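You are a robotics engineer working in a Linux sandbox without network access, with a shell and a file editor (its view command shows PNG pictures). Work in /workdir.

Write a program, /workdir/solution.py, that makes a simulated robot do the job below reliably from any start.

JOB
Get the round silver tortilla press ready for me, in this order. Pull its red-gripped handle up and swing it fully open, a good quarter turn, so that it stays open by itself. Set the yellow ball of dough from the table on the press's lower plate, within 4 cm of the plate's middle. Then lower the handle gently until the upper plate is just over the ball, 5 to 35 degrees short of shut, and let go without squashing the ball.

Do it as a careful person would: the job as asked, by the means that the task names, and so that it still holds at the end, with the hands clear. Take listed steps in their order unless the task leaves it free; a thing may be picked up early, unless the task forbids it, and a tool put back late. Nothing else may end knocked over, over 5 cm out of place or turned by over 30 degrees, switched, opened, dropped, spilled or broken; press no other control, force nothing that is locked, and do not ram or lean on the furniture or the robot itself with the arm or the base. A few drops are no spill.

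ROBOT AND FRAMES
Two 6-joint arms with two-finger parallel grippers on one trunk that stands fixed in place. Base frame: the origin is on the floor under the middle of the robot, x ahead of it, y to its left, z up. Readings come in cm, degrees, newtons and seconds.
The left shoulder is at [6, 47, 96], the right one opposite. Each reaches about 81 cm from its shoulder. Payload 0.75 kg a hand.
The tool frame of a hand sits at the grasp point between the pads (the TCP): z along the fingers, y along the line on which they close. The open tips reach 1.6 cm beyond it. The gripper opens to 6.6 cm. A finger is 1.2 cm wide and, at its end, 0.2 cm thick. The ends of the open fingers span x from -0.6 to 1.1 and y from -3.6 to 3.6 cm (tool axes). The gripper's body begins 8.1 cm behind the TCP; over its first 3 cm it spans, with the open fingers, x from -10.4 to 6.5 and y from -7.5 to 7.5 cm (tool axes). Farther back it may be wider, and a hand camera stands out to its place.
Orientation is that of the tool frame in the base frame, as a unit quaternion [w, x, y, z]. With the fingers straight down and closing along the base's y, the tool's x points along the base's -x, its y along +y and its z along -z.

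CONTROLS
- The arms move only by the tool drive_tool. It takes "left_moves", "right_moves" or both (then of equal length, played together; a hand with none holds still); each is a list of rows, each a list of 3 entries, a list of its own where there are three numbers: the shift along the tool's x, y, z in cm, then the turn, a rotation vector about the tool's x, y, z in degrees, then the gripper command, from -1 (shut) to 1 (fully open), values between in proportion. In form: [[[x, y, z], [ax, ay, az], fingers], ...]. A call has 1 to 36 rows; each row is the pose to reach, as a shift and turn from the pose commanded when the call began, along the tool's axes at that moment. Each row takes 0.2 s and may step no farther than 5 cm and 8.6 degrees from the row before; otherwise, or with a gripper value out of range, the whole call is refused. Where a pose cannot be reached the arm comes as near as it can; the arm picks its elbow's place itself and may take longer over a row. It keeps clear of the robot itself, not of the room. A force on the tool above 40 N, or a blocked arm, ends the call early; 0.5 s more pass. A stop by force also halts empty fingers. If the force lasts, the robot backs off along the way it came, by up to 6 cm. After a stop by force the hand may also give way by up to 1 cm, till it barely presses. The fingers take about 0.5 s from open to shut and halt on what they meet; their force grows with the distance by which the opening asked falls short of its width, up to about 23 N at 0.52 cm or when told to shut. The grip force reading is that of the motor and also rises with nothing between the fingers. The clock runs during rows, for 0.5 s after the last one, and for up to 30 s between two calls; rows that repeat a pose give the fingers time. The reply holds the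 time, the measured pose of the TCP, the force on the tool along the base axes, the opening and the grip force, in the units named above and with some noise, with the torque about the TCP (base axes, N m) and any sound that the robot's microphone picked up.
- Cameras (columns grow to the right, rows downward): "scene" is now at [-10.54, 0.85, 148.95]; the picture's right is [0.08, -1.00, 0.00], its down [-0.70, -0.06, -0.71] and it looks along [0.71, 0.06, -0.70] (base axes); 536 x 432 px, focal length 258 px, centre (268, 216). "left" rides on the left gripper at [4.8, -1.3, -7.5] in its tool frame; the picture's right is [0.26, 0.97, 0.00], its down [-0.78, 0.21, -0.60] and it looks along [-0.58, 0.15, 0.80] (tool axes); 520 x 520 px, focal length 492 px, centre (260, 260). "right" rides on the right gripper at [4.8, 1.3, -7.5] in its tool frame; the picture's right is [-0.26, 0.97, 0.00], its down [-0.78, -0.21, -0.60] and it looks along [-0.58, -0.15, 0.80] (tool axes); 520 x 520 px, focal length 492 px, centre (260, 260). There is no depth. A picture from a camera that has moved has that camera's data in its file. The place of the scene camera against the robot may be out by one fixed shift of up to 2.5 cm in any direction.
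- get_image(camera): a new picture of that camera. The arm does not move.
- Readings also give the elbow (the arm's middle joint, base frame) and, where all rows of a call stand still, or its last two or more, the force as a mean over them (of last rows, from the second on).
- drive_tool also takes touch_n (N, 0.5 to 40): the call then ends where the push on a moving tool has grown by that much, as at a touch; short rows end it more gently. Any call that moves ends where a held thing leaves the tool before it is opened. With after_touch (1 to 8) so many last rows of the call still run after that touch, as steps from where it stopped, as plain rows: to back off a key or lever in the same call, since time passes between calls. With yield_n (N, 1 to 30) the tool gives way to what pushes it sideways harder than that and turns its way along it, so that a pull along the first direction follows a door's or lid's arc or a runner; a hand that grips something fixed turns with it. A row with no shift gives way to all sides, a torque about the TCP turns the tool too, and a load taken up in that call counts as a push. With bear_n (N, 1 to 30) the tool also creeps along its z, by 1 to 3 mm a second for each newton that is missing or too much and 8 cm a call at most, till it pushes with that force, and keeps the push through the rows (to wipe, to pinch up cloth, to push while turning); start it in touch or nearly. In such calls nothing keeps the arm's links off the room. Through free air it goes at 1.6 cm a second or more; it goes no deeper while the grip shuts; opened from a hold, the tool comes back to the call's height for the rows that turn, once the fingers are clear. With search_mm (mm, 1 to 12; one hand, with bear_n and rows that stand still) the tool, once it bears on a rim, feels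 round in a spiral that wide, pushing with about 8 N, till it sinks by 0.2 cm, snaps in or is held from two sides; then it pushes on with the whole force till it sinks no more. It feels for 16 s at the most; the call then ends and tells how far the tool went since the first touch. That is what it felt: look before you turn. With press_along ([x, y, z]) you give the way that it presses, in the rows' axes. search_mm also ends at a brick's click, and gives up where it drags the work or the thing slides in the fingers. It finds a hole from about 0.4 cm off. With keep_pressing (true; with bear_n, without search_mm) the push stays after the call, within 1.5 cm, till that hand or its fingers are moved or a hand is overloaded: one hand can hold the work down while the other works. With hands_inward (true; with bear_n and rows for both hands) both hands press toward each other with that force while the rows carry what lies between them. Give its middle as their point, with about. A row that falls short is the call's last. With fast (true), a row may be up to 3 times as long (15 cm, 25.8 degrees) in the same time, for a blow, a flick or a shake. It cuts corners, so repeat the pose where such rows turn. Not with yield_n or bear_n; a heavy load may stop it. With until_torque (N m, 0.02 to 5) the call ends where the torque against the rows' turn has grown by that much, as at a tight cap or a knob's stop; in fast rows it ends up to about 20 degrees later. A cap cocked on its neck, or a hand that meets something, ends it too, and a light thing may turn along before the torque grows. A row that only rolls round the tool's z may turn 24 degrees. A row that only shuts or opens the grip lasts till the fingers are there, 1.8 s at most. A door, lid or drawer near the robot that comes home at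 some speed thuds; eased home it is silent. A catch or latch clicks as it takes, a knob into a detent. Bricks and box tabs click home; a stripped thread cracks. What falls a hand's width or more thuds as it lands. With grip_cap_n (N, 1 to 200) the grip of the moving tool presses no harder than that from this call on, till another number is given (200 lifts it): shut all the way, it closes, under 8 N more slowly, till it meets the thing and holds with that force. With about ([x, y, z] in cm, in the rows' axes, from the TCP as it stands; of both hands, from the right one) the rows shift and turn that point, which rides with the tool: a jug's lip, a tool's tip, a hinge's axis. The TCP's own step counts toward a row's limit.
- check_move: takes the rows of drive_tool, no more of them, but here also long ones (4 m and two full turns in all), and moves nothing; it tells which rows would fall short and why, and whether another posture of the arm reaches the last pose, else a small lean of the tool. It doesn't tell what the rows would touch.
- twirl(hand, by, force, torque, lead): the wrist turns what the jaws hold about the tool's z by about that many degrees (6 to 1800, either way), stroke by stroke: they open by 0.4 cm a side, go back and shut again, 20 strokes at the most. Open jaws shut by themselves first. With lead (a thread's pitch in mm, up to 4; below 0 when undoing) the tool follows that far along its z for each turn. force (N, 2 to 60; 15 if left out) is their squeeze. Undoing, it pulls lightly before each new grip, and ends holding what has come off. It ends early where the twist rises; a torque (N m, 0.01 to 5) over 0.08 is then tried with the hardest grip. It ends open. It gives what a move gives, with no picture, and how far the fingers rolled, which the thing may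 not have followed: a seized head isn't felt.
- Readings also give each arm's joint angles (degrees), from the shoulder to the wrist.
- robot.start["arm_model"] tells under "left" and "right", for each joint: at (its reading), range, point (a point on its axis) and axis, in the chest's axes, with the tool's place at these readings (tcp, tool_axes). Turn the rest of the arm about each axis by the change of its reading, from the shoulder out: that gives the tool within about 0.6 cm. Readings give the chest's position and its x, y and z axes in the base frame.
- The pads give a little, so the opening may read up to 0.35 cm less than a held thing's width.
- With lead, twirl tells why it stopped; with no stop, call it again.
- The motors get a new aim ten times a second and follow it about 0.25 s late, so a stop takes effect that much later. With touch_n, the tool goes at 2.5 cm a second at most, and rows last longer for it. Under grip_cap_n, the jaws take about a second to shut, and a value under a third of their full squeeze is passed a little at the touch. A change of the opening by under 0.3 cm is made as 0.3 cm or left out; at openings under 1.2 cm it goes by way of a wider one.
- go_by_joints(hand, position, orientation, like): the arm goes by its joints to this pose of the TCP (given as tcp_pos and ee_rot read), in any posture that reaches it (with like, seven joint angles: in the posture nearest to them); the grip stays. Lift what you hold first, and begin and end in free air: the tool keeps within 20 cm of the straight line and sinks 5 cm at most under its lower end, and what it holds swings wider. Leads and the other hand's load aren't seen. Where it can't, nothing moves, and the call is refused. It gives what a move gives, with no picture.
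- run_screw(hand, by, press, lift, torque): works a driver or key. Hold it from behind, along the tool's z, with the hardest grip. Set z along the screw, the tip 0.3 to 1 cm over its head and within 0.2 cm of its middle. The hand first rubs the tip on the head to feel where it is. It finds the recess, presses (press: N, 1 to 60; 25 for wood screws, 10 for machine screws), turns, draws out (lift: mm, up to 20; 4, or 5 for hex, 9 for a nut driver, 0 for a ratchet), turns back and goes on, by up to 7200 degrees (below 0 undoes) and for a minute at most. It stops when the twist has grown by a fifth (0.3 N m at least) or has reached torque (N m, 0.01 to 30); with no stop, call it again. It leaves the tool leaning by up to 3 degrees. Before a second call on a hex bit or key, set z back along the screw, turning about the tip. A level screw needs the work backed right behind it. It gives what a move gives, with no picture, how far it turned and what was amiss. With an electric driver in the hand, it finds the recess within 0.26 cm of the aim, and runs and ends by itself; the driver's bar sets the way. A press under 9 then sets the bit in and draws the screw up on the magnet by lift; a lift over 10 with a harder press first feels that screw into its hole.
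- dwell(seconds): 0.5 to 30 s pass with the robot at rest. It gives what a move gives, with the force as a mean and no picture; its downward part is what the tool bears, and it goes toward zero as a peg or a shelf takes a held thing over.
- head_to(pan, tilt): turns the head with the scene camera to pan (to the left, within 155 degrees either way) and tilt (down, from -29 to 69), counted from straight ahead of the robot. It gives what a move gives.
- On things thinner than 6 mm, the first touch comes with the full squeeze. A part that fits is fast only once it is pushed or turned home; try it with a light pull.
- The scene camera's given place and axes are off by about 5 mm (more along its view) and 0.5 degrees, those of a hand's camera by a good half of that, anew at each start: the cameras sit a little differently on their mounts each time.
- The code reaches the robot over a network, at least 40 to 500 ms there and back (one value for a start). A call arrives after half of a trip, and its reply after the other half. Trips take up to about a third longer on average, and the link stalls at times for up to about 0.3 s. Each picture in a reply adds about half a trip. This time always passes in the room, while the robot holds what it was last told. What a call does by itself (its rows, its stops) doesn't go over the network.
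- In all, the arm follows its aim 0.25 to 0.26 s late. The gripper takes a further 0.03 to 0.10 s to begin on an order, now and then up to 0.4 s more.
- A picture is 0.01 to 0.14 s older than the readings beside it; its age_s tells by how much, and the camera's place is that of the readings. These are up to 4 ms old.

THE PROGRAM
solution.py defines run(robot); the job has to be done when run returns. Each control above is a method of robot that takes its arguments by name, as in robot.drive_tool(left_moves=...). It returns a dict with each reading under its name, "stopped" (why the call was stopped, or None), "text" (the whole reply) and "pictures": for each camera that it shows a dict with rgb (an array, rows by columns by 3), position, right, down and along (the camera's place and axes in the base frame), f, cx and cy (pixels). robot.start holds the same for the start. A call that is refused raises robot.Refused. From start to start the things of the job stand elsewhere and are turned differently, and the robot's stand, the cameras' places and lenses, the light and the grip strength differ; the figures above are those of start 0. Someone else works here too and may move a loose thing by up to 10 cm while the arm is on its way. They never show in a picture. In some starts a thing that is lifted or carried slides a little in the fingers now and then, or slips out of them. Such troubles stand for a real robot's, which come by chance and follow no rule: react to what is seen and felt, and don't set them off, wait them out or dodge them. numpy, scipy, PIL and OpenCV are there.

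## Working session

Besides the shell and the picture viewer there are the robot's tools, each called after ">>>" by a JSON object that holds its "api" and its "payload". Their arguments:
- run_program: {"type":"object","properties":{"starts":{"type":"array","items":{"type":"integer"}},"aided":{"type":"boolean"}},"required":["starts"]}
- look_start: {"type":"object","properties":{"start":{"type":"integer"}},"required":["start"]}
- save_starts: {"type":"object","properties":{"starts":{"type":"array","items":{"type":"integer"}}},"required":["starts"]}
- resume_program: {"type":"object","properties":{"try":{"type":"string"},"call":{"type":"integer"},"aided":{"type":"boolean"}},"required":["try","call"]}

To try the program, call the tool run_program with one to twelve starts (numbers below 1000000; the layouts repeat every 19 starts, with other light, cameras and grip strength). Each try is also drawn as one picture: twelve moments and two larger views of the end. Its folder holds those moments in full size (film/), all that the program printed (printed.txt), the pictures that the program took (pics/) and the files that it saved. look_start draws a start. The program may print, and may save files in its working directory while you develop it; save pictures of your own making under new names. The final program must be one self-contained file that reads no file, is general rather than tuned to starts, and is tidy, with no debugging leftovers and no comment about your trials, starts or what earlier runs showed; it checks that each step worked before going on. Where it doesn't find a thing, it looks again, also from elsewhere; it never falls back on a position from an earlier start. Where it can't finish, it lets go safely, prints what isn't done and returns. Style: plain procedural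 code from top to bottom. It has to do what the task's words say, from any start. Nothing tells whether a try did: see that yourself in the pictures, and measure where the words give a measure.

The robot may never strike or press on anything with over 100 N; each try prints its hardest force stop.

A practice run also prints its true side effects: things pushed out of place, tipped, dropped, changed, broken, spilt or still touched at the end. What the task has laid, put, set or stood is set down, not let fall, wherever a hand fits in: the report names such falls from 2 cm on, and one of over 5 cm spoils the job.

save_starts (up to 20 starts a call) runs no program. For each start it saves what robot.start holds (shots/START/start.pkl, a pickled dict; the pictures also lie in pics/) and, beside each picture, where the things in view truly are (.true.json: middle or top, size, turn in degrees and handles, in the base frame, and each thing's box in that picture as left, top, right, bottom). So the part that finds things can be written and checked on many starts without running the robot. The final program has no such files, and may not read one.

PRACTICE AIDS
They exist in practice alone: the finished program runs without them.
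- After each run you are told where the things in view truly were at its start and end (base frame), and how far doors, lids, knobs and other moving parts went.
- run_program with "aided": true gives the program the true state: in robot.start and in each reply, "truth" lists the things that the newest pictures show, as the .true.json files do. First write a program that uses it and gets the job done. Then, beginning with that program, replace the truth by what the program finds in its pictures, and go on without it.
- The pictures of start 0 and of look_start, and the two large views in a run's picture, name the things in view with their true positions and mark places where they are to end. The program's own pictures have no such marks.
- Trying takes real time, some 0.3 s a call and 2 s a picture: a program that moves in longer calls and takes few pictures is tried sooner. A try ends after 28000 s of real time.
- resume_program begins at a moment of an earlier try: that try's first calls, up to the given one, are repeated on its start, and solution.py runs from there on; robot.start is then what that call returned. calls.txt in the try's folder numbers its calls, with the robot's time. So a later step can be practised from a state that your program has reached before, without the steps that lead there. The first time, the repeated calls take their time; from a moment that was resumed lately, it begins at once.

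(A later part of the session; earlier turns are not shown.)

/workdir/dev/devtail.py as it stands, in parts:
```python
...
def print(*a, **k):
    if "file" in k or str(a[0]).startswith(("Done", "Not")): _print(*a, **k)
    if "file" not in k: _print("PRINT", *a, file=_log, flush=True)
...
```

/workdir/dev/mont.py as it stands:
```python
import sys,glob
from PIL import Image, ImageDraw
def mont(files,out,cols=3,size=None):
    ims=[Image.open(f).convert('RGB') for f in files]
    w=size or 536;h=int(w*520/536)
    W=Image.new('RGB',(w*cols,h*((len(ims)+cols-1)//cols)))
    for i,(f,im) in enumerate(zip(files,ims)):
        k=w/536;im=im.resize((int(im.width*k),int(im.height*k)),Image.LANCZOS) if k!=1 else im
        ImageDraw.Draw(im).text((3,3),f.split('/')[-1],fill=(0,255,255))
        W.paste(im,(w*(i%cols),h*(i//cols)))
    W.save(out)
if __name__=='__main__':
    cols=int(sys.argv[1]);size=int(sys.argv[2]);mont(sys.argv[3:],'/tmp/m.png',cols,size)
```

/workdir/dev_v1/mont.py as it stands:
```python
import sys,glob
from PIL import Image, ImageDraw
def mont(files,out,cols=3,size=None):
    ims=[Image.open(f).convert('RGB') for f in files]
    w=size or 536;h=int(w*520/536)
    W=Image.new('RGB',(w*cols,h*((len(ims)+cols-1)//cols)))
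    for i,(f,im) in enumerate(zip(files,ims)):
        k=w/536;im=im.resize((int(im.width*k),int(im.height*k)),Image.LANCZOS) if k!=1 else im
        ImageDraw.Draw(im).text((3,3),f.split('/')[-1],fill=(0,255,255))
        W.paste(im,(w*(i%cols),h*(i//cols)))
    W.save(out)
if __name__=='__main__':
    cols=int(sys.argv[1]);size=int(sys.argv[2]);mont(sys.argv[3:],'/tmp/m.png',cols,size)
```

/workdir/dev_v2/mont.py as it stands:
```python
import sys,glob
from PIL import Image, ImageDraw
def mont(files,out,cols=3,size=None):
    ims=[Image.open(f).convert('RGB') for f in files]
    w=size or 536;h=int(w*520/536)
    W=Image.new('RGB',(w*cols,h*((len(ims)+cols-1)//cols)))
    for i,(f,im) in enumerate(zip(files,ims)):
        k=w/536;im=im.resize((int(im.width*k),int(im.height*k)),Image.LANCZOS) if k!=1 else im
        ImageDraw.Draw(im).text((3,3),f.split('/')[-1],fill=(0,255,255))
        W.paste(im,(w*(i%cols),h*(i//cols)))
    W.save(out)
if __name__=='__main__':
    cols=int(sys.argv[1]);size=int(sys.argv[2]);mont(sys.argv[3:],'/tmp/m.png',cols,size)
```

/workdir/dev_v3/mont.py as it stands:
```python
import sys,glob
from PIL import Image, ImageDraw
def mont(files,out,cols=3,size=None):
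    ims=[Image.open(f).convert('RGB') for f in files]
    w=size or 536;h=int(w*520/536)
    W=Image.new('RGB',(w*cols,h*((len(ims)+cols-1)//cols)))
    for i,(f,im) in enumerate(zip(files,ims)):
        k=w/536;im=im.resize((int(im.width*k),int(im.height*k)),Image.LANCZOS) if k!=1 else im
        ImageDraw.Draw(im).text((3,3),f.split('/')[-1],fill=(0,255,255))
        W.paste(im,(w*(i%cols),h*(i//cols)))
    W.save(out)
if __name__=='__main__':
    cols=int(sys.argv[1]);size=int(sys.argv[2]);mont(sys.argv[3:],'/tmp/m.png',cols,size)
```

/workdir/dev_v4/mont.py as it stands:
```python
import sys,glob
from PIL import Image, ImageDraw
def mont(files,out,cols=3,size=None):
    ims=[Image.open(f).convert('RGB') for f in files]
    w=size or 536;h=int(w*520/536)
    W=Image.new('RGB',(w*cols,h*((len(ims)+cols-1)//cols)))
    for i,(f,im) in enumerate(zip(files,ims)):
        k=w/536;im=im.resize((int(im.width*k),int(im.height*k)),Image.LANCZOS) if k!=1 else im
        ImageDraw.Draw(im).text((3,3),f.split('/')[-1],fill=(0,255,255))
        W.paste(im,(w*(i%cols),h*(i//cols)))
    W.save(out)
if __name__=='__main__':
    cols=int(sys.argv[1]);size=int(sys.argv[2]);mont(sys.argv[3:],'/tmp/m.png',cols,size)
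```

```bash
cd /workdir/runs && cut -c1-260 026_start2002/calls.txt | sed -n 30,75p; ls 026_start2002/pics | grep png | tr '\n' ' '; ls 026_start2002 026_start2002/film
```

```text
30 66.2 s drive_tool
31 68.9 s drive_tool
32 70.0 s drive_tool
33 72.6 s drive_tool
34 74.7 s drive_tool
35 79.8 s drive_tool
36 81.5 s drive_tool
37 81.7 s get_image
38 82.3 s get_image
39 92.9 s drive_tool
40 93.1 s get_image
41 97.0 s drive_tool
42 97.9 s drive_tool
43 98.0 s get_image
44 100.5 s drive_tool
45 100.6 s get_image
46 103.4 s drive_tool
47 107.4 s drive_tool
48 107.6 s get_image
49 114.6 s drive_tool
50 115.7 s dwell
51 117.2 s drive_tool
52 119.1 s drive_tool
53 121.2 s drive_tool
54 126.3 s drive_tool
55 127.2 s drive_tool
56 127.4 s get_image
57 133.1 s drive_tool
58 133.3 s get_image
59 135.5 s drive_tool
60 135.7 s get_image
61 138.5 s drive_tool
62 138.6 s get_image
63 142.3 s drive_tool
64 142.5 s get_image
65 144.6 s drive_tool
66 144.8 s get_image
67 148.6 s drive_tool
68 148.7 s get_image
69 153.7 s drive_tool
70 153.9 s get_image
71 156.6 s drive_tool
72 156.8 s get_image
73 158.9 s drive_tool
74 159.1 s get_image
75 161.3 s drive_tool
000_left.png 000_right.png 000_scene.png 003_scene.png 006_left.png 009_left.png 023_scene.png 026_right.png 028_right.png 033_right.png 047_scene.png 048_scene.png 051_right.png 054_right.png 057_right.png 061_right.png 071_scene.png 073_right.png 076_right.png 078_right.png 080_right.png 083_right.png 085_right.png 088_right.png 090_right.png 092_right.png 094_right.png 097_scene.png 098_scene.png 100_right.png 102_right.png 105_right.png 107_right.png 109_right.png 112_right.png 114_right.png 116_right.png 119_right.png 121_right.png 026_start2002:
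calls.txt
film
film.png
pics
printed.txt
solution.py

026_start2002/film:
00_0s.png
01_16s.png
02_31s.png
03_51s.png
04_73s.png
05_82s.png
06_98s.png
07_121s.png
08_145s.png
09_164s.png
10_176s.png
11_202s.png
```

```bash
cd /workdir/runs && cut -c1-260 026_start2003/calls.txt | sed -n 30,135p; ls 026_start2003/pics | grep png | tr '\n' ' '; ls 026_start2003/film
```

```text
30 78.7 s drive_tool
31 80.4 s drive_tool
32 82.7 s drive_tool
33 85.2 s drive_tool
34 90.5 s drive_tool
35 93.7 s drive_tool
36 94.1 s get_image
37 95.2 s get_image
38 99.1 s drive_tool
39 99.5 s get_image
40 102.5 s drive_tool
41 103.0 s get_image
42 113.9 s drive_tool
43 114.3 s get_image
44 119.1 s drive_tool
45 120.2 s drive_tool
46 120.6 s get_image
47 124.2 s drive_tool
48 128.8 s drive_tool
49 129.2 s get_image
50 140.4 s drive_tool
51 140.8 s get_image
52 144.9 s drive_tool
53 145.4 s get_image
54 148.5 s drive_tool
55 148.9 s get_image
56 152.0 s drive_tool
57 156.5 s drive_tool
58 157.0 s get_image
59 162.9 s drive_tool
60 163.3 s get_image
61 165.4 s get_image
62 168.9 s drive_tool
63 170.4 s drive_tool
64 171.8 s drive_tool
65 173.7 s drive_tool
66 176.0 s drive_tool
67 181.0 s drive_tool
68 181.5 s get_image
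69 193.1 s drive_tool
70 193.5 s get_image
71 197.7 s drive_tool
72 198.8 s drive_tool
73 199.2 s get_image
74 202.6 s drive_tool
75 203.0 s get_image
76 206.2 s drive_tool
77 210.3 s drive_tool
78 210.7 s get_image
79 218.7 s drive_tool
80 220.1 s dwell
81 222.0 s drive_tool
82 224.1 s drive_tool
83 226.7 s drive_tool
84 232.1 s drive_tool
85 232.4 s get_image
86 238.2 s drive_tool
87 238.6 s get_image
88 241.6 s drive_tool
89 242.0 s get_image
90 245.0 s drive_tool
91 245.4 s get_image
92 248.7 s drive_tool
93 249.1 s get_image
94 251.6 s drive_tool
95 252.0 s get_image
96 256.0 s drive_tool
97 256.4 s get_image
98 260.9 s drive_tool
99 261.3 s get_image
100 264.4 s drive_tool
101 264.8 s get_image
102 267.7 s drive_tool
103 268.1 s get_image
104 270.6 s drive_tool
105 271.0 s get_image
106 273.9 s drive_tool
107 274.3 s get_image
108 275.3 s get_image
109 281.2 s drive_tool
110 281.6 s get_image
111 284.7 s drive_tool
112 285.1 s get_image
113 288.2 s drive_tool
114 288.6 s get_image
115 291.8 s drive_tool
116 292.2 s get_image
117 294.7 s drive_tool
118 295.2 s get_image
119 299.1 s drive_tool
120 299.6 s get_image
121 304.1 s drive_tool
122 304.5 s get_image
123 307.6 s drive_tool
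124 308.0 s get_image
125 310.9 s drive_tool
126 311.3 s get_image
127 313.8 s drive_tool
128 314.2 s get_image
129 317.1 s drive_tool
000_left.png 000_right.png 000_scene.png 003_scene.png 006_left.png 008_left.png 012_left.png 027_scene.png 031_right.png 034_right.png 036_right.png 049_scene.png 050_scene.png 052_right.png 055_right.png 058_right.png 062_right.png 066_scene.png 069_right.png 071_right.png 074_right.png 078_right.png 080_right.png 081_right.png 090_scene.png 093_right.png 096_right.png 098_right.png 102_right.png 111_scene.png 113_right.png 115_right.png 118_right.png 120_right.png 122_right.png 124_right.png 127_right.png 129_right.png 131_right.png 133_right.png 135_scene.png 136_scene.png 138_right.png 140_right.png 142_right.png 145_right.png 147_right.png 149_right.png 151_right.png 154_right.png 156_right.png 158_right.png 00_0s.png
01_25s.png
02_42s.png
03_65s.png
04_91s.png
05_103s.png
06_129s.png
07_157s.png
08_193s.png
09_232s.png
10_274s.png
11_317s.png
```

```bash
cd /workdir/runs/026_start2002/pics && python3 /workdir/dev/mont.py 4 400 048_scene.png 051_right.png 054_right.png 057_right.png 061_right.png 071_scene.png 073_right.png 076_right.png && cp /tmp/m.png /tmp/m1.png; cd ../../026_start2003/pics && python3 /workdir/dev/mont.py 4 400 066_scene.png 078_right.png 080_right.png 081_right.png 090_scene.png 093_right.png 098_right.png 102_right.png 111_scene.png 113_right.png 115_right.png 118_right.png 120_right.png 122_right.png 124_right.png 127_right.png && cp /tmp/m.png /tmp/m2.png; cd /workdir/runs; grep -c dwell 026*/calls.txt 020*/calls.txt 016*/calls.txt 022*/calls.txt 023*/calls.txt 024*/calls.txt
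```

```text
026_start2001/calls.txt:0
026_start2002/calls.txt:1
026_start2003/calls.txt:1
026_start2004/calls.txt:0
026_start2005/calls.txt:0
026_start2006/calls.txt:0
026_start2007/calls.txt:0
026_start2008/calls.txt:0
026_start2009/calls.txt:0
026_start2010/calls.txt:0
026_start2011/calls.txt:0
026_start2012/calls.txt:0
020_start1011/calls.txt:0
020_start1012/calls.txt:0
020_start1013/calls.txt:0
020_start1014/calls.txt:0
020_start1015/calls.txt:0
020_start1016/calls.txt:0
020_start1017/calls.txt:0
020_start1018/calls.txt:0
020_start1019/calls.txt:1
020_start1020/calls.txt:0
020_start1021/calls.txt:0
020_start1022/calls.txt:0
016_start1001/calls.txt:0
016_start1002/calls.txt:2
016_start1003/calls.txt:0
016_start1004/calls.txt:0
016_start1005/calls.txt:0
016_start1006/calls.txt:0
016_start1007/calls.txt:0
016_start1008/calls.txt:0
016_start1009/calls.txt:0
016_start1010/calls.txt:0
022_start1020/calls.txt:0
022_start26/calls.txt:0
022_start28/calls.txt:0
022_start31/calls.txt:1
023_start1002/calls.txt:0
023_start1019/calls.txt:0
023_start18/calls.txt:0
023_start19/calls.txt:1
023_start2/calls.txt:0
023_start22/calls.txt:0
024_start1010/calls.txt:0
024_start1014/calls.txt:0
024_start1017/calls.txt:0
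024_start12/calls.txt:0
024_start19/calls.txt:0
024_start26/calls.txt:0
024_start4/calls.txt:0
024_start9/calls.txt:1
```

View /tmp/m1.png

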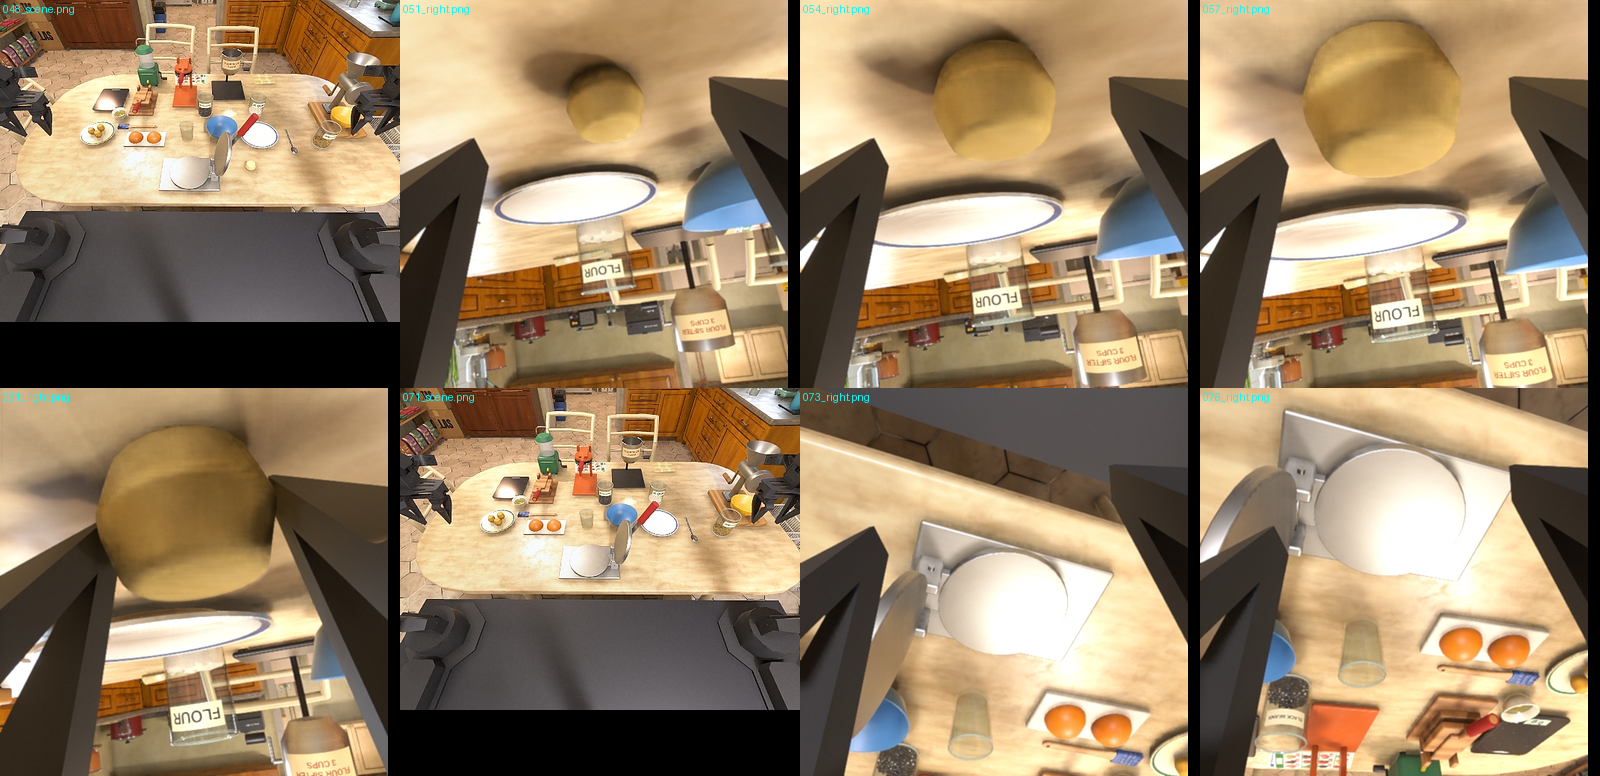

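View /tmp/m2.png

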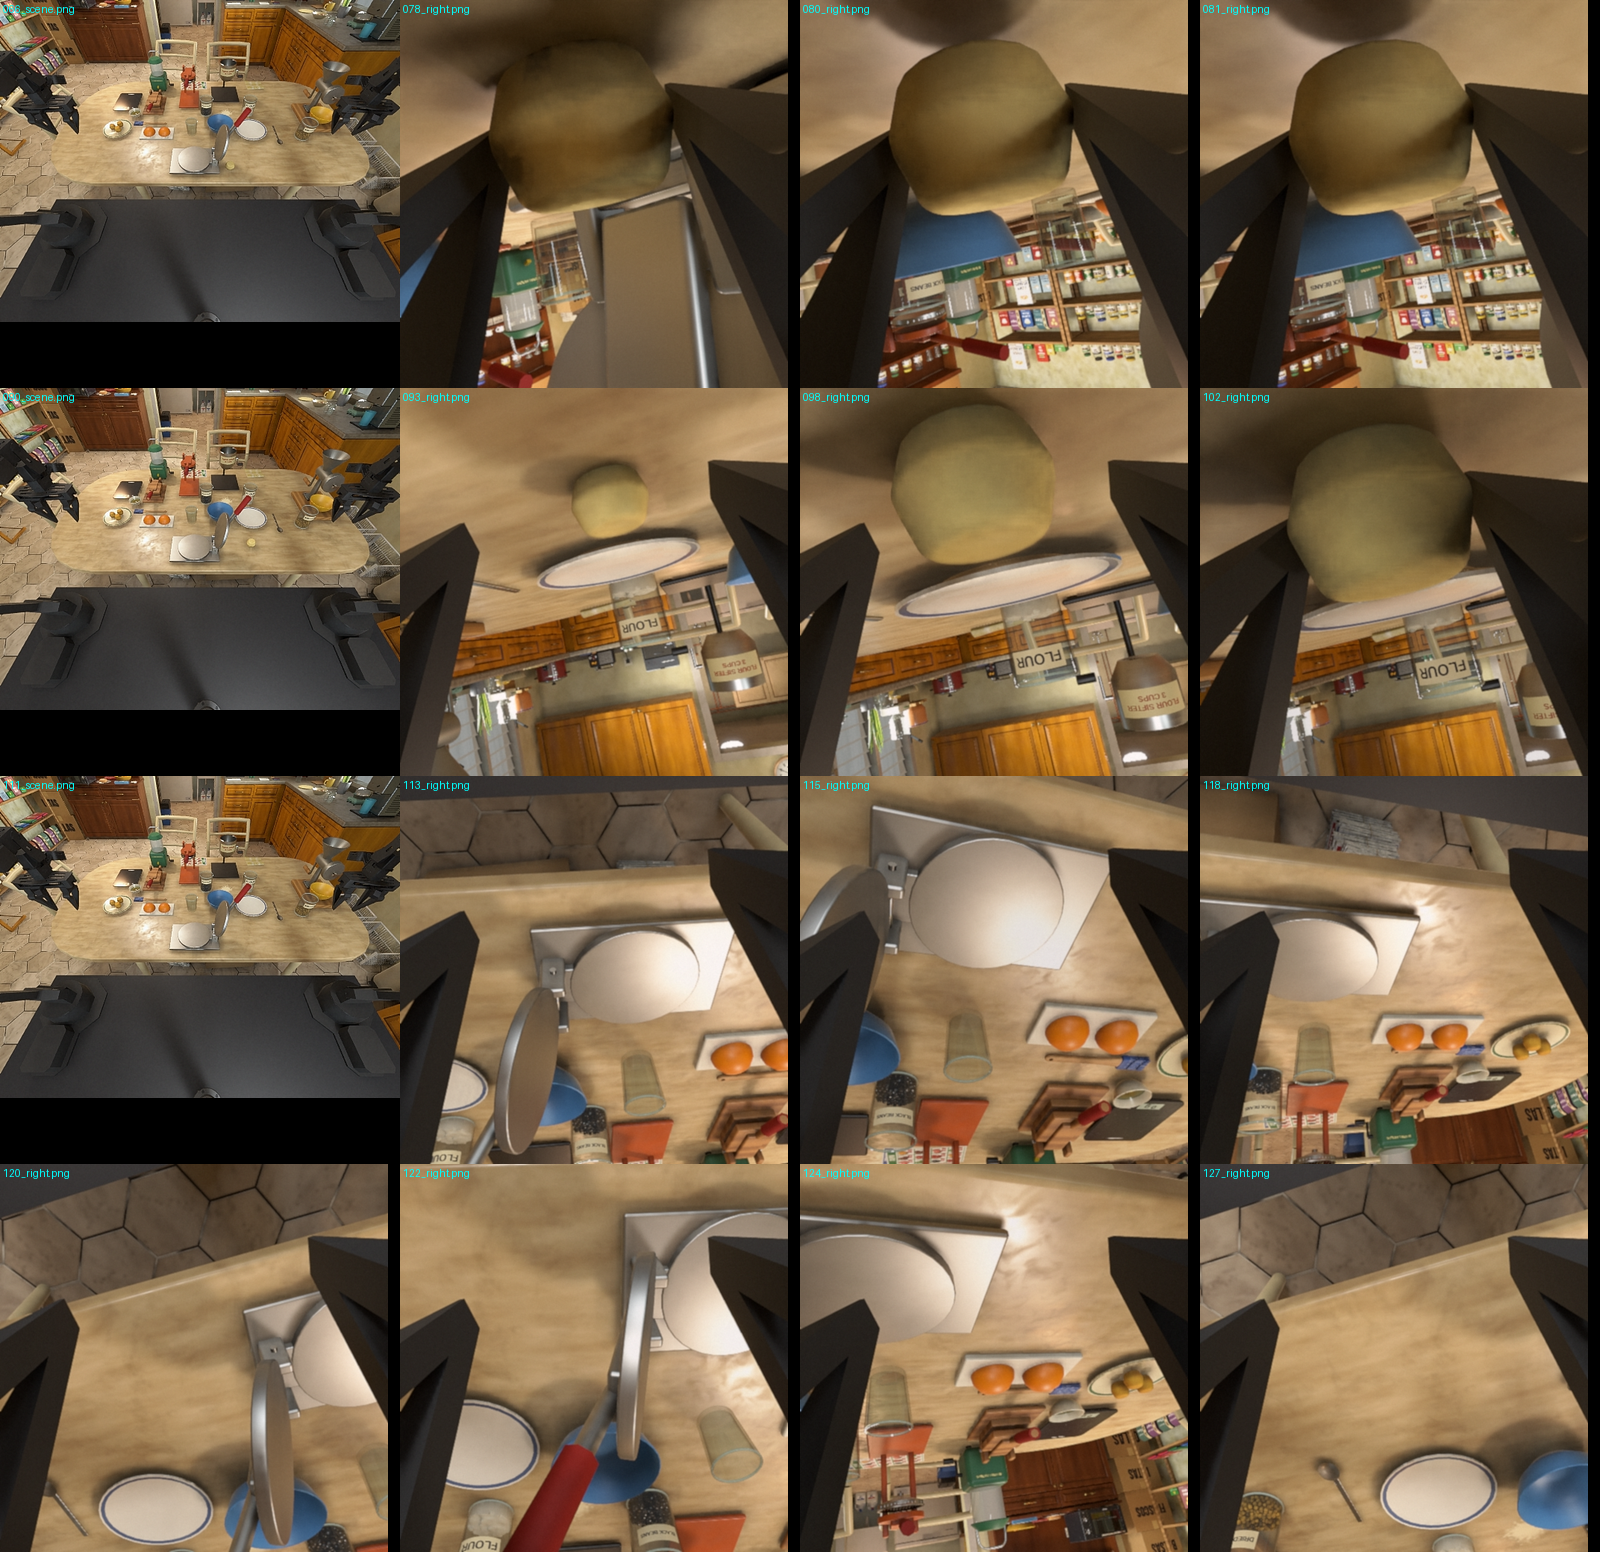

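```bash
cd /workdir && cp solution.py dev/final_026.py && cat > solution.py <<'EOF'
import numpy as np
def run(robot):
    s = robot.start
    print(s["text"])
    print(s.get("stopped"))
    for cam in ("right", "scene"):
        r = robot.get_image(camera=cam)
        print(cam, r["t"], [(t.get("name"), t.get("middle")) for t in r.get("truth", []) if "ball" in str(t.get("name")) or "press" in str(t.get("name"))])
    r = robot.dwell(seconds=0.5)
    print(r["text"])
    for cam in ("right", "scene"):
        r = robot.get_image(camera=cam)
        print(cam, r["t"], [(t.get("name"), t.get("middle")) for t in r.get("truth", []) if "ball" in str(t.get("name")) or "press" in str(t.get("name"))])
EOF
```

```text
(no output)
```

>>> {"api": "resume_program", "payload": {"try": "026_start2002", "call": 49, "aided": true}}

```text
start 2002: the program crashed; ended at 115 s after 1 calls; force stops 0; side effects: masa ball on the floor; masa ball was dropped, not set down; picture: runs/027_start2002/film.png
truly, at the start (base frame, cm): tortilla press lever middle [38.0, 6.6, 80.6], turned to -0.0 degrees (shut 0.0, open 105.0); masa ball middle [41.9, -21.6, 77.6], turned 24.0 degrees; tortilla press plate top [38.0, 5.0, 78.8], turned 180.0 degrees
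truly, at the end (base frame, cm): tortilla press lever middle [38.0, -8.9, 91.4], turned to 105.0 degrees (shut 0.0, open 105.0); tortilla press plate top [38.0, 5.0, 78.8], turned -180.0 degrees; tortilla press middle [38.0, 4.8, 79.5], turned -180.0 degrees; drinking glass middle [60.0, 7.0, 80.5], turned 90.0 degrees; sifting bowl middle [63.0, -10.0, 79.0], turned 90.0 degrees; orange half middle [59.0, 23.5, 78.9], turned 90.0 degrees; cutting board middle [59.0, 28.0, 76.6], turned 90.0 degrees; orange half middle [59.0, 32.5, 78.9], turned 90.0 degrees
truly, parts that move: tortilla press lever turns from 0 (shut) to 105 (open) degrees: -0 at the start, -0 to 105 on the way, 105 at the end
t: 114.6
left_tcp_pos: [28.99, 45.07, 110.61]
left_ee_rot: [-0.004, -0.001, 1.0, -0.004]
left_ft_force: [3.2, -0.2, 3.1]
left_torque: [0.05, 0.28, -0.02]
left_gripper_width: 6.59
left_grasp_force: 0.0
left_joint angles: [4.3, -23.3, 0.0, 104.4, 0.6, 99.4, 4.5]
left_elbow: [-0.41, 47.51, 125.91]
right_tcp_pos: [29.29, 2.62, 83.05]
right_ee_rot: [0.328, 0.07, 0.941, -0.034]
right_ft_force: [-2.0, -11.5, -0.1]
right_torque: [0.36, -0.01, 0.22]
right_gripper_width: 2.16
right_grasp_force: 0.1
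right_joint angles: [78.0, 47.3, 0.0, 68.9, -41.9, 68.7, 104.0]
right_elbow: [11.39, -21.5, 111.99]
right joints allow a turn about the tool's z of: [70.0, -280.0]
chest position: [0.0, -0.0, 96.0]
chest axes: [[1.0, 0.0, 0.0], [0.0, 1.0, 0.0], [0.0, 0.0, 1.0]]
head pan, tilt: [0.1, 52.1]
heard: thud
stopped in row 20 (right hand): the held thing left the tool; the commanded pose is now the measured one
stopped in row 20 (right hand): the held thing left the tool; the commanded pose is now the measured one
Traceback (most recent call last):
  File "solution.py", line 8, in run
    print(cam, r["t"], [(t.get("name"), t.get("middle")) for t in r.get("truth", []) if "ball" in str(t.get("name")) or "press" in str(t.get("name"))])
               ~^^^^^
KeyError: 't'
```

>>> {"api": "resume_program", "payload": {"try": "026_start2003", "call": 79, "aided": true}}

```text
start 2003: the program crashed; ended at 219 s after 1 calls; force stops 0; side effects: none; picture: runs/028_start2003/film.png
truly, at the start (base frame, cm): tortilla press lever middle [43.0, 6.6, 80.6], turned to -0.0 degrees (shut 0.0, open 105.0); masa ball middle [48.3, -12.0, 77.6], turned 71.0 degrees; tortilla press plate top [43.0, 5.0, 78.8], turned 180.0 degrees; tortilla press middle [43.0, 4.8, 79.5], turned 180.0 degrees
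truly, at the end (base frame, cm): tortilla press lever middle [43.0, -8.9, 91.4], turned to 105.0 degrees (shut 0.0, open 105.0); masa ball middle [31.5, -0.9, 78.1], turned 17.0 degrees; tortilla press plate top [43.0, 5.0, 78.8], turned -180.0 degrees; tortilla press middle [43.0, 4.8, 79.5], turned -180.0 degrees; drinking glass middle [65.0, 7.0, 80.5], turned 90.0 degrees; sifting bowl middle [68.0, -10.0, 79.0], turned 90.0 degrees; orange half middle [64.0, 23.5, 78.9], turned 90.0 degrees; cutting board middle [64.0, 28.0, 76.6], turned 90.0 degrees; side plate middle [67.0, -29.0, 76.6], turned 90.0 degrees
truly, parts that move: tortilla press lever turns from 0 (shut) to 105 (open) degrees: -0 at the start, -0 to 105 on the way, 105 at the end
t: 218.7
left_tcp_pos: [29.01, 45.11, 110.73]
left_ee_rot: [-0.003, 0.001, 1.0, -0.005]
left_ft_force: [0.4, 0.2, 0.9]
left_torque: [-0.01, 0.02, -0.03]
left_gripper_width: 6.6
left_grasp_force: 0.0
left_joint angles: [4.2, -23.4, 0.0, 104.2, 0.6, 99.5, 4.2]
left_elbow: [-0.4, 47.48, 125.91]
right_tcp_pos: [33.25, 0.11, 82.17]
right_ee_rot: [0.391, 0.128, 0.909, -0.062]
right_ft_force: [0.9, 3.3, 0.0]
right_torque: [-0.21, -0.13, -0.1]
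right_gripper_width: 1.95
right_grasp_force: 0.1
right_joint angles: [75.4, 50.4, 0.0, 68.9, -49.8, 72.0, 112.5]
right_elbow: [12.82, -20.99, 110.5]
right joints allow a turn about the tool's z of: [60.0, -160.0]
chest position: [0.0, 0.0, 95.98]
chest axes: [[1.0, 0.0, 0.0], [0.0, 1.0, 0.0], [0.0, 0.0, 1.0]]
head pan, tilt: [-0.1, 52.0]
stopped in row 19 (right hand): the held thing left the tool; the commanded pose is now the measured one
stopped in row 19 (right hand): the held thing left the tool; the commanded pose is now the measured one
Traceback (most recent call last):
  File "solution.py", line 8, in run
    print(cam, r["t"], [(t.get("name"), t.get("middle")) for t in r.get("truth", []) if "ball" in str(t.get("name")) or "press" in str(t.get("name"))])
               ~^^^^^
KeyError: 't'
```

```bash
cd /workdir && cat > solution.py <<'EOF'
import numpy as np
def run(robot):
    s = robot.start
    def show(r):
        print([(t.get("name"), t.get("middle")) for t in r.get("truth", []) if "ball" in str(t.get("name"))], r.get("text", "")[:12], [l for l in r.get("text", "").splitlines() if "heard" in l])
    show(s)
    for i in range(4):
        for cam in ("right", "scene"):
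            show(robot.get_image(camera=cam))
        show(robot.dwell(seconds=0.5))
EOF
```

```text
(no output)
```

>>> {"api": "resume_program", "payload": {"try": "026_start2003", "call": 79, "aided": true}}

```text
start 2003: the program ran to its end; ended at 230 s after 12 calls; force stops 0; side effects: none; picture: runs/029_start2003/film.png
truly, at the start (base frame, cm): tortilla press lever middle [43.0, 6.6, 80.6], turned to -0.0 degrees (shut 0.0, open 105.0); masa ball middle [48.3, -12.0, 77.6], turned 71.0 degrees; tortilla press plate top [43.0, 5.0, 78.8], turned 180.0 degrees; tortilla press middle [43.0, 4.8, 79.5], turned 180.0 degrees
truly, at the end (base frame, cm): tortilla press lever middle [43.0, -8.9, 91.4], turned to 105.0 degrees (shut 0.0, open 105.0); masa ball middle [31.5, -0.9, 78.1], turned 17.0 degrees; tortilla press plate top [43.0, 5.0, 78.8], turned -180.0 degrees; tortilla press middle [43.0, 4.8, 79.5], turned -180.0 degrees; drinking glass middle [65.0, 7.0, 80.5], turned 90.0 degrees; sifting bowl middle [68.0, -10.0, 79.0], turned 90.0 degrees; orange half middle [64.0, 23.5, 78.9], turned 90.0 degrees; cutting board middle [64.0, 28.0, 76.6], turned 90.0 degrees; side plate middle [67.0, -29.0, 76.6], turned 90.0 degrees
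truly, parts that move: tortilla press lever turns from 0 (shut) to 105 (open) degrees: -0 at the start, -0 to 105 on the way, 105 at the end
[('masa ball', None)] t: 218.7
lef []
[('masa ball', None)] taken []
[('masa ball', None)] taken []
[('masa ball', None)] t: 221.3
lef []
[('masa ball', None)] taken []
[('masa ball', None)] taken []
[('masa ball', None)] t: 224.0
lef []
[('masa ball', None)] taken []
[('masa ball', None)] taken []
[('masa ball', None)] t: 226.6
lef []
[('masa ball', None)] taken []
[('masa ball', None)] taken []
[('masa ball', None)] t: 229.3
lef []
```

```bash
cd /workdir/runs/029_start2003/pics && ls | head -40; python3 /workdir/dev/mont.py 4 400 $(ls *.png | head -8)
```

```text
107_right.json
107_right.png
108_scene.json
108_scene.png
110_right.json
110_right.png
111_scene.json
111_scene.png
113_right.json
113_right.png
114_scene.json
114_scene.png
116_right.json
116_right.png
117_scene.json
117_scene.png
```

View /tmp/m.png

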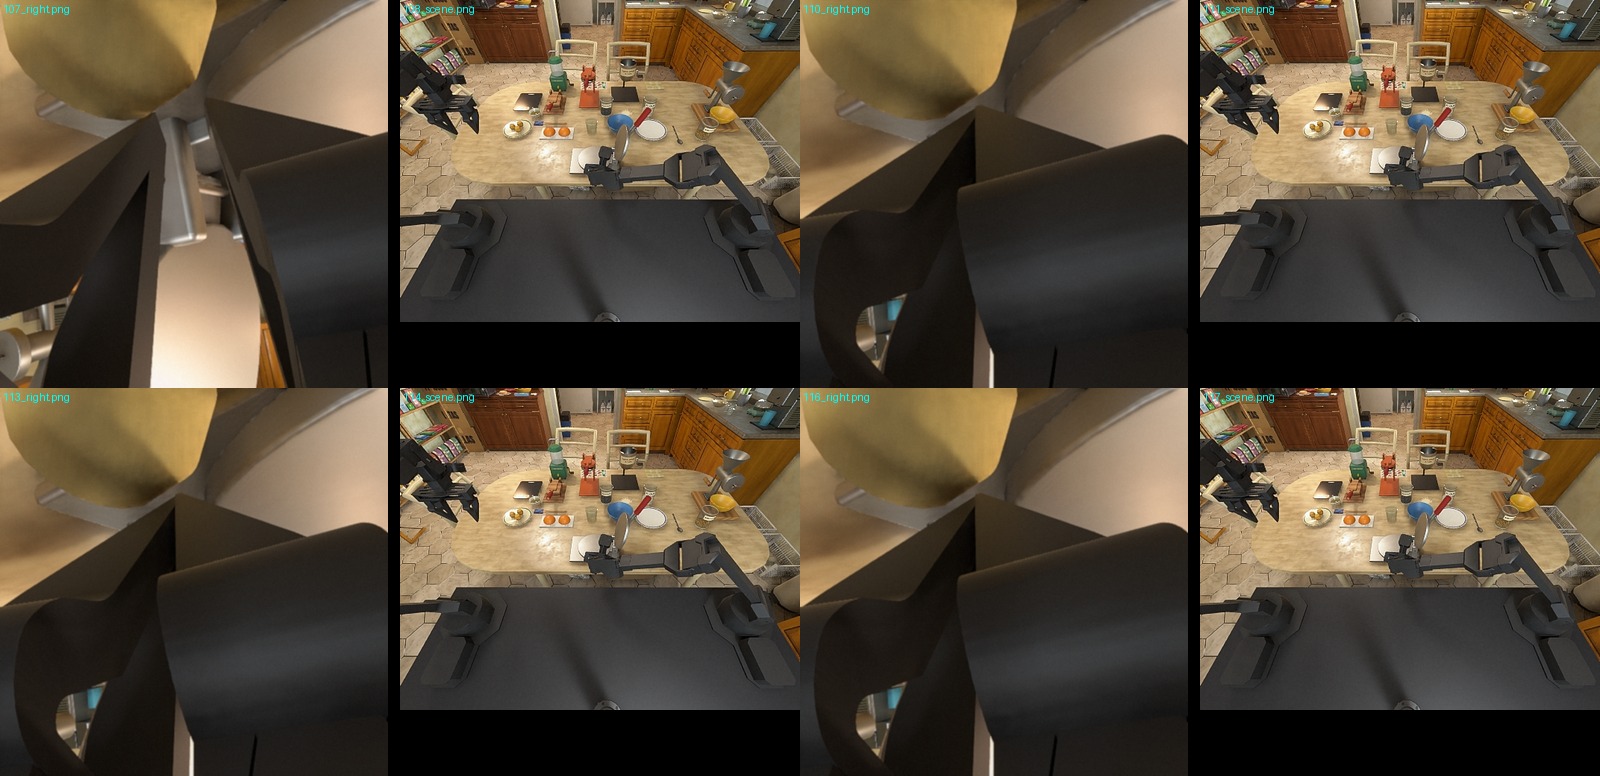

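```bash
cd /workdir && cat > solution.py <<'EOF'
import numpy as np
def run(robot):
    s = robot.start
    print([l for l in s["text"].splitlines() if l.startswith(("right_tcp", "right_ee", "right_ft", "right_gr", "heard", "stopped", "t:"))])
    for cam in ("right", "scene"):
        r = robot.get_image(camera=cam)
        print([t for t in r.get("truth", []) if "ball" in str(t.get("name"))])
EOF
```

```text
(no output)
```

>>> {"api": "resume_program", "payload": {"try": "026_start2003", "call": 81, "aided": true}}

```text
start 2003: the program ran to its end; ended at 223 s after 2 calls; force stops 0; side effects: none; picture: runs/030_start2003/film.png
truly, at the start (base frame, cm): tortilla press lever middle [43.0, 6.6, 80.6], turned to -0.0 degrees (shut 0.0, open 105.0); masa ball middle [48.3, -12.0, 77.6], turned 71.0 degrees; tortilla press plate top [43.0, 5.0, 78.8], turned 180.0 degrees; tortilla press middle [43.0, 4.8, 79.5], turned 180.0 degrees
truly, at the end (base frame, cm): tortilla press lever middle [43.0, -8.9, 91.4], turned to 105.0 degrees (shut 0.0, open 105.0); tortilla press plate top [43.0, 5.0, 78.8], turned -180.0 degrees; tortilla press middle [43.0, 4.8, 79.5], turned -180.0 degrees; drinking glass middle [65.0, 7.0, 80.5], turned 90.0 degrees; sifting bowl middle [68.0, -10.0, 79.0], turned 90.0 degrees; orange half middle [64.0, 23.5, 78.9], turned 90.0 degrees; cutting board middle [64.0, 28.0, 76.6], turned 90.0 degrees
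truly, parts that move: tortilla press lever turns from 0 (shut) to 105 (open) degrees: -0 at the start, -0 to 105 on the way, 105 at the end
['t: 222.0', 'right_tcp_pos: [30.5, 0.43, 83.3]', 'right_ee_rot: [0.39, 0.123, 0.909, -0.075]', 'right_ft_force: [0.5, -4.7, -7.5]', 'right_gripper_width: 0.0', 'right_grasp_force: 13.4']
[]
[]
```

>>> {"api": "resume_program", "payload": {"try": "026_start2003", "call": 83, "aided": true}}

```text
start 2003: the program ran to its end; ended at 228 s after 2 calls; force stops 0; side effects: none; picture: runs/031_start2003/film.png
truly, at the start (base frame, cm): tortilla press lever middle [43.0, 6.6, 80.6], turned to -0.0 degrees (shut 0.0, open 105.0); masa ball middle [48.3, -12.0, 77.6], turned 71.0 degrees; tortilla press plate top [43.0, 5.0, 78.8], turned 180.0 degrees; tortilla press middle [43.0, 4.8, 79.5], turned 180.0 degrees
truly, at the end (base frame, cm): tortilla press lever middle [43.0, -8.9, 91.4], turned to 105.0 degrees (shut 0.0, open 105.0); tortilla press plate top [43.0, 5.0, 78.8], turned -180.0 degrees; tortilla press middle [43.0, 4.8, 79.5], turned -180.0 degrees; drinking glass middle [65.0, 7.0, 80.5], turned 90.0 degrees
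truly, parts that move: tortilla press lever turns from 0 (shut) to 105 (open) degrees: -0 at the start, -0 to 105 on the way, 105 at the end
['t: 226.7', 'right_tcp_pos: [25.71, 2.25, 88.15]', 'right_ee_rot: [0.393, 0.123, 0.908, -0.075]', 'right_ft_force: [0.9, -4.4, -7.7]', 'right_gripper_width: 6.6', 'right_grasp_force: 0.1']
[]
[]
```

```bash
cd /workdir/runs && python3 /workdir/dev/mont.py 2 700 030_start2003/pics/*.png 031_start2003/pics/*.png; cat 029_start2003/pics/116_right.json | head -c 600
```

```text
{"position": [25.18, 3.74, 83.82], "right": [0.4417, 0.8802, 0.1734], "down": [0.041, -0.213, 0.9762], "along": [0.8963, -0.4241, -0.1301], "f": 492.0, "cx": 260.0, "cy": 260.0, "age_s": 0.082}
```

View /tmp/m.png

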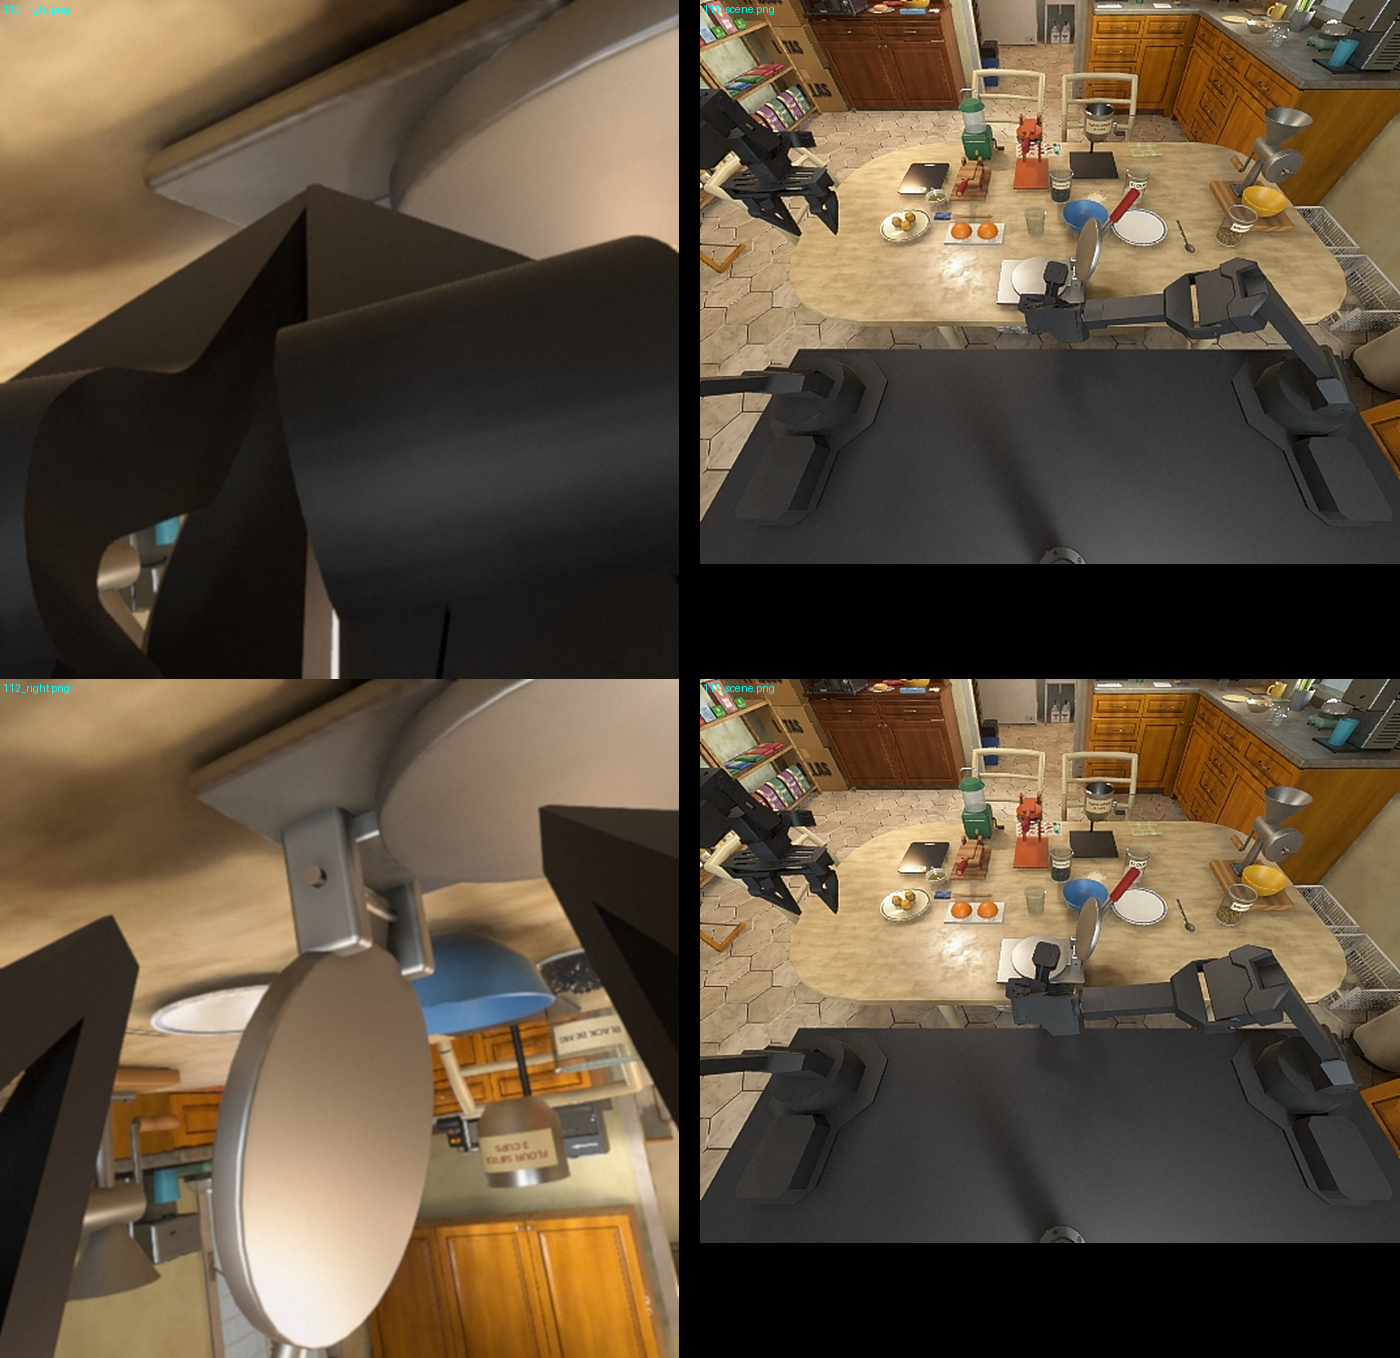

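```bash
cd /workdir/runs && cat ../dev/lg.sh; for r in 016_start1002 020_start1019 022_start31 023_start19 024_start9; do echo "=== $r"; grep -n -i -B3 -A3 "left the tool\|stopped" $r/printed.txt | cut -c1-260 | head -40; done
```

```text
#!/bin/bash
# compact log: lg.sh RUN [from] [to]
sed 's/ q=\[[^]]*\] */ /; s/<(3, 3)>//; s/P([^)]*)) ->/) ->/; s/ plate \[[^]]*\]//; s/, \[4.7, 4.7, 3.2\]//; s/TRUE lever/L/' /workdir/runs/$1/log.txt | sed 's/^\(see_grip\|take_ball\|swing\|plan_pick\|rest_lever\) (\(.*\)P([^)]*)/\1 (\2/' | sed "s/ \['stops so far[^]]*\]//; s/(the readings are from after the stop)//" | sed -n "${2:-1},${3:-9999}p" | cut -c1-${4:-230}
=== 016_start1002
=== 020_start1019
=== 022_start31
=== 023_start19
=== 024_start9
```

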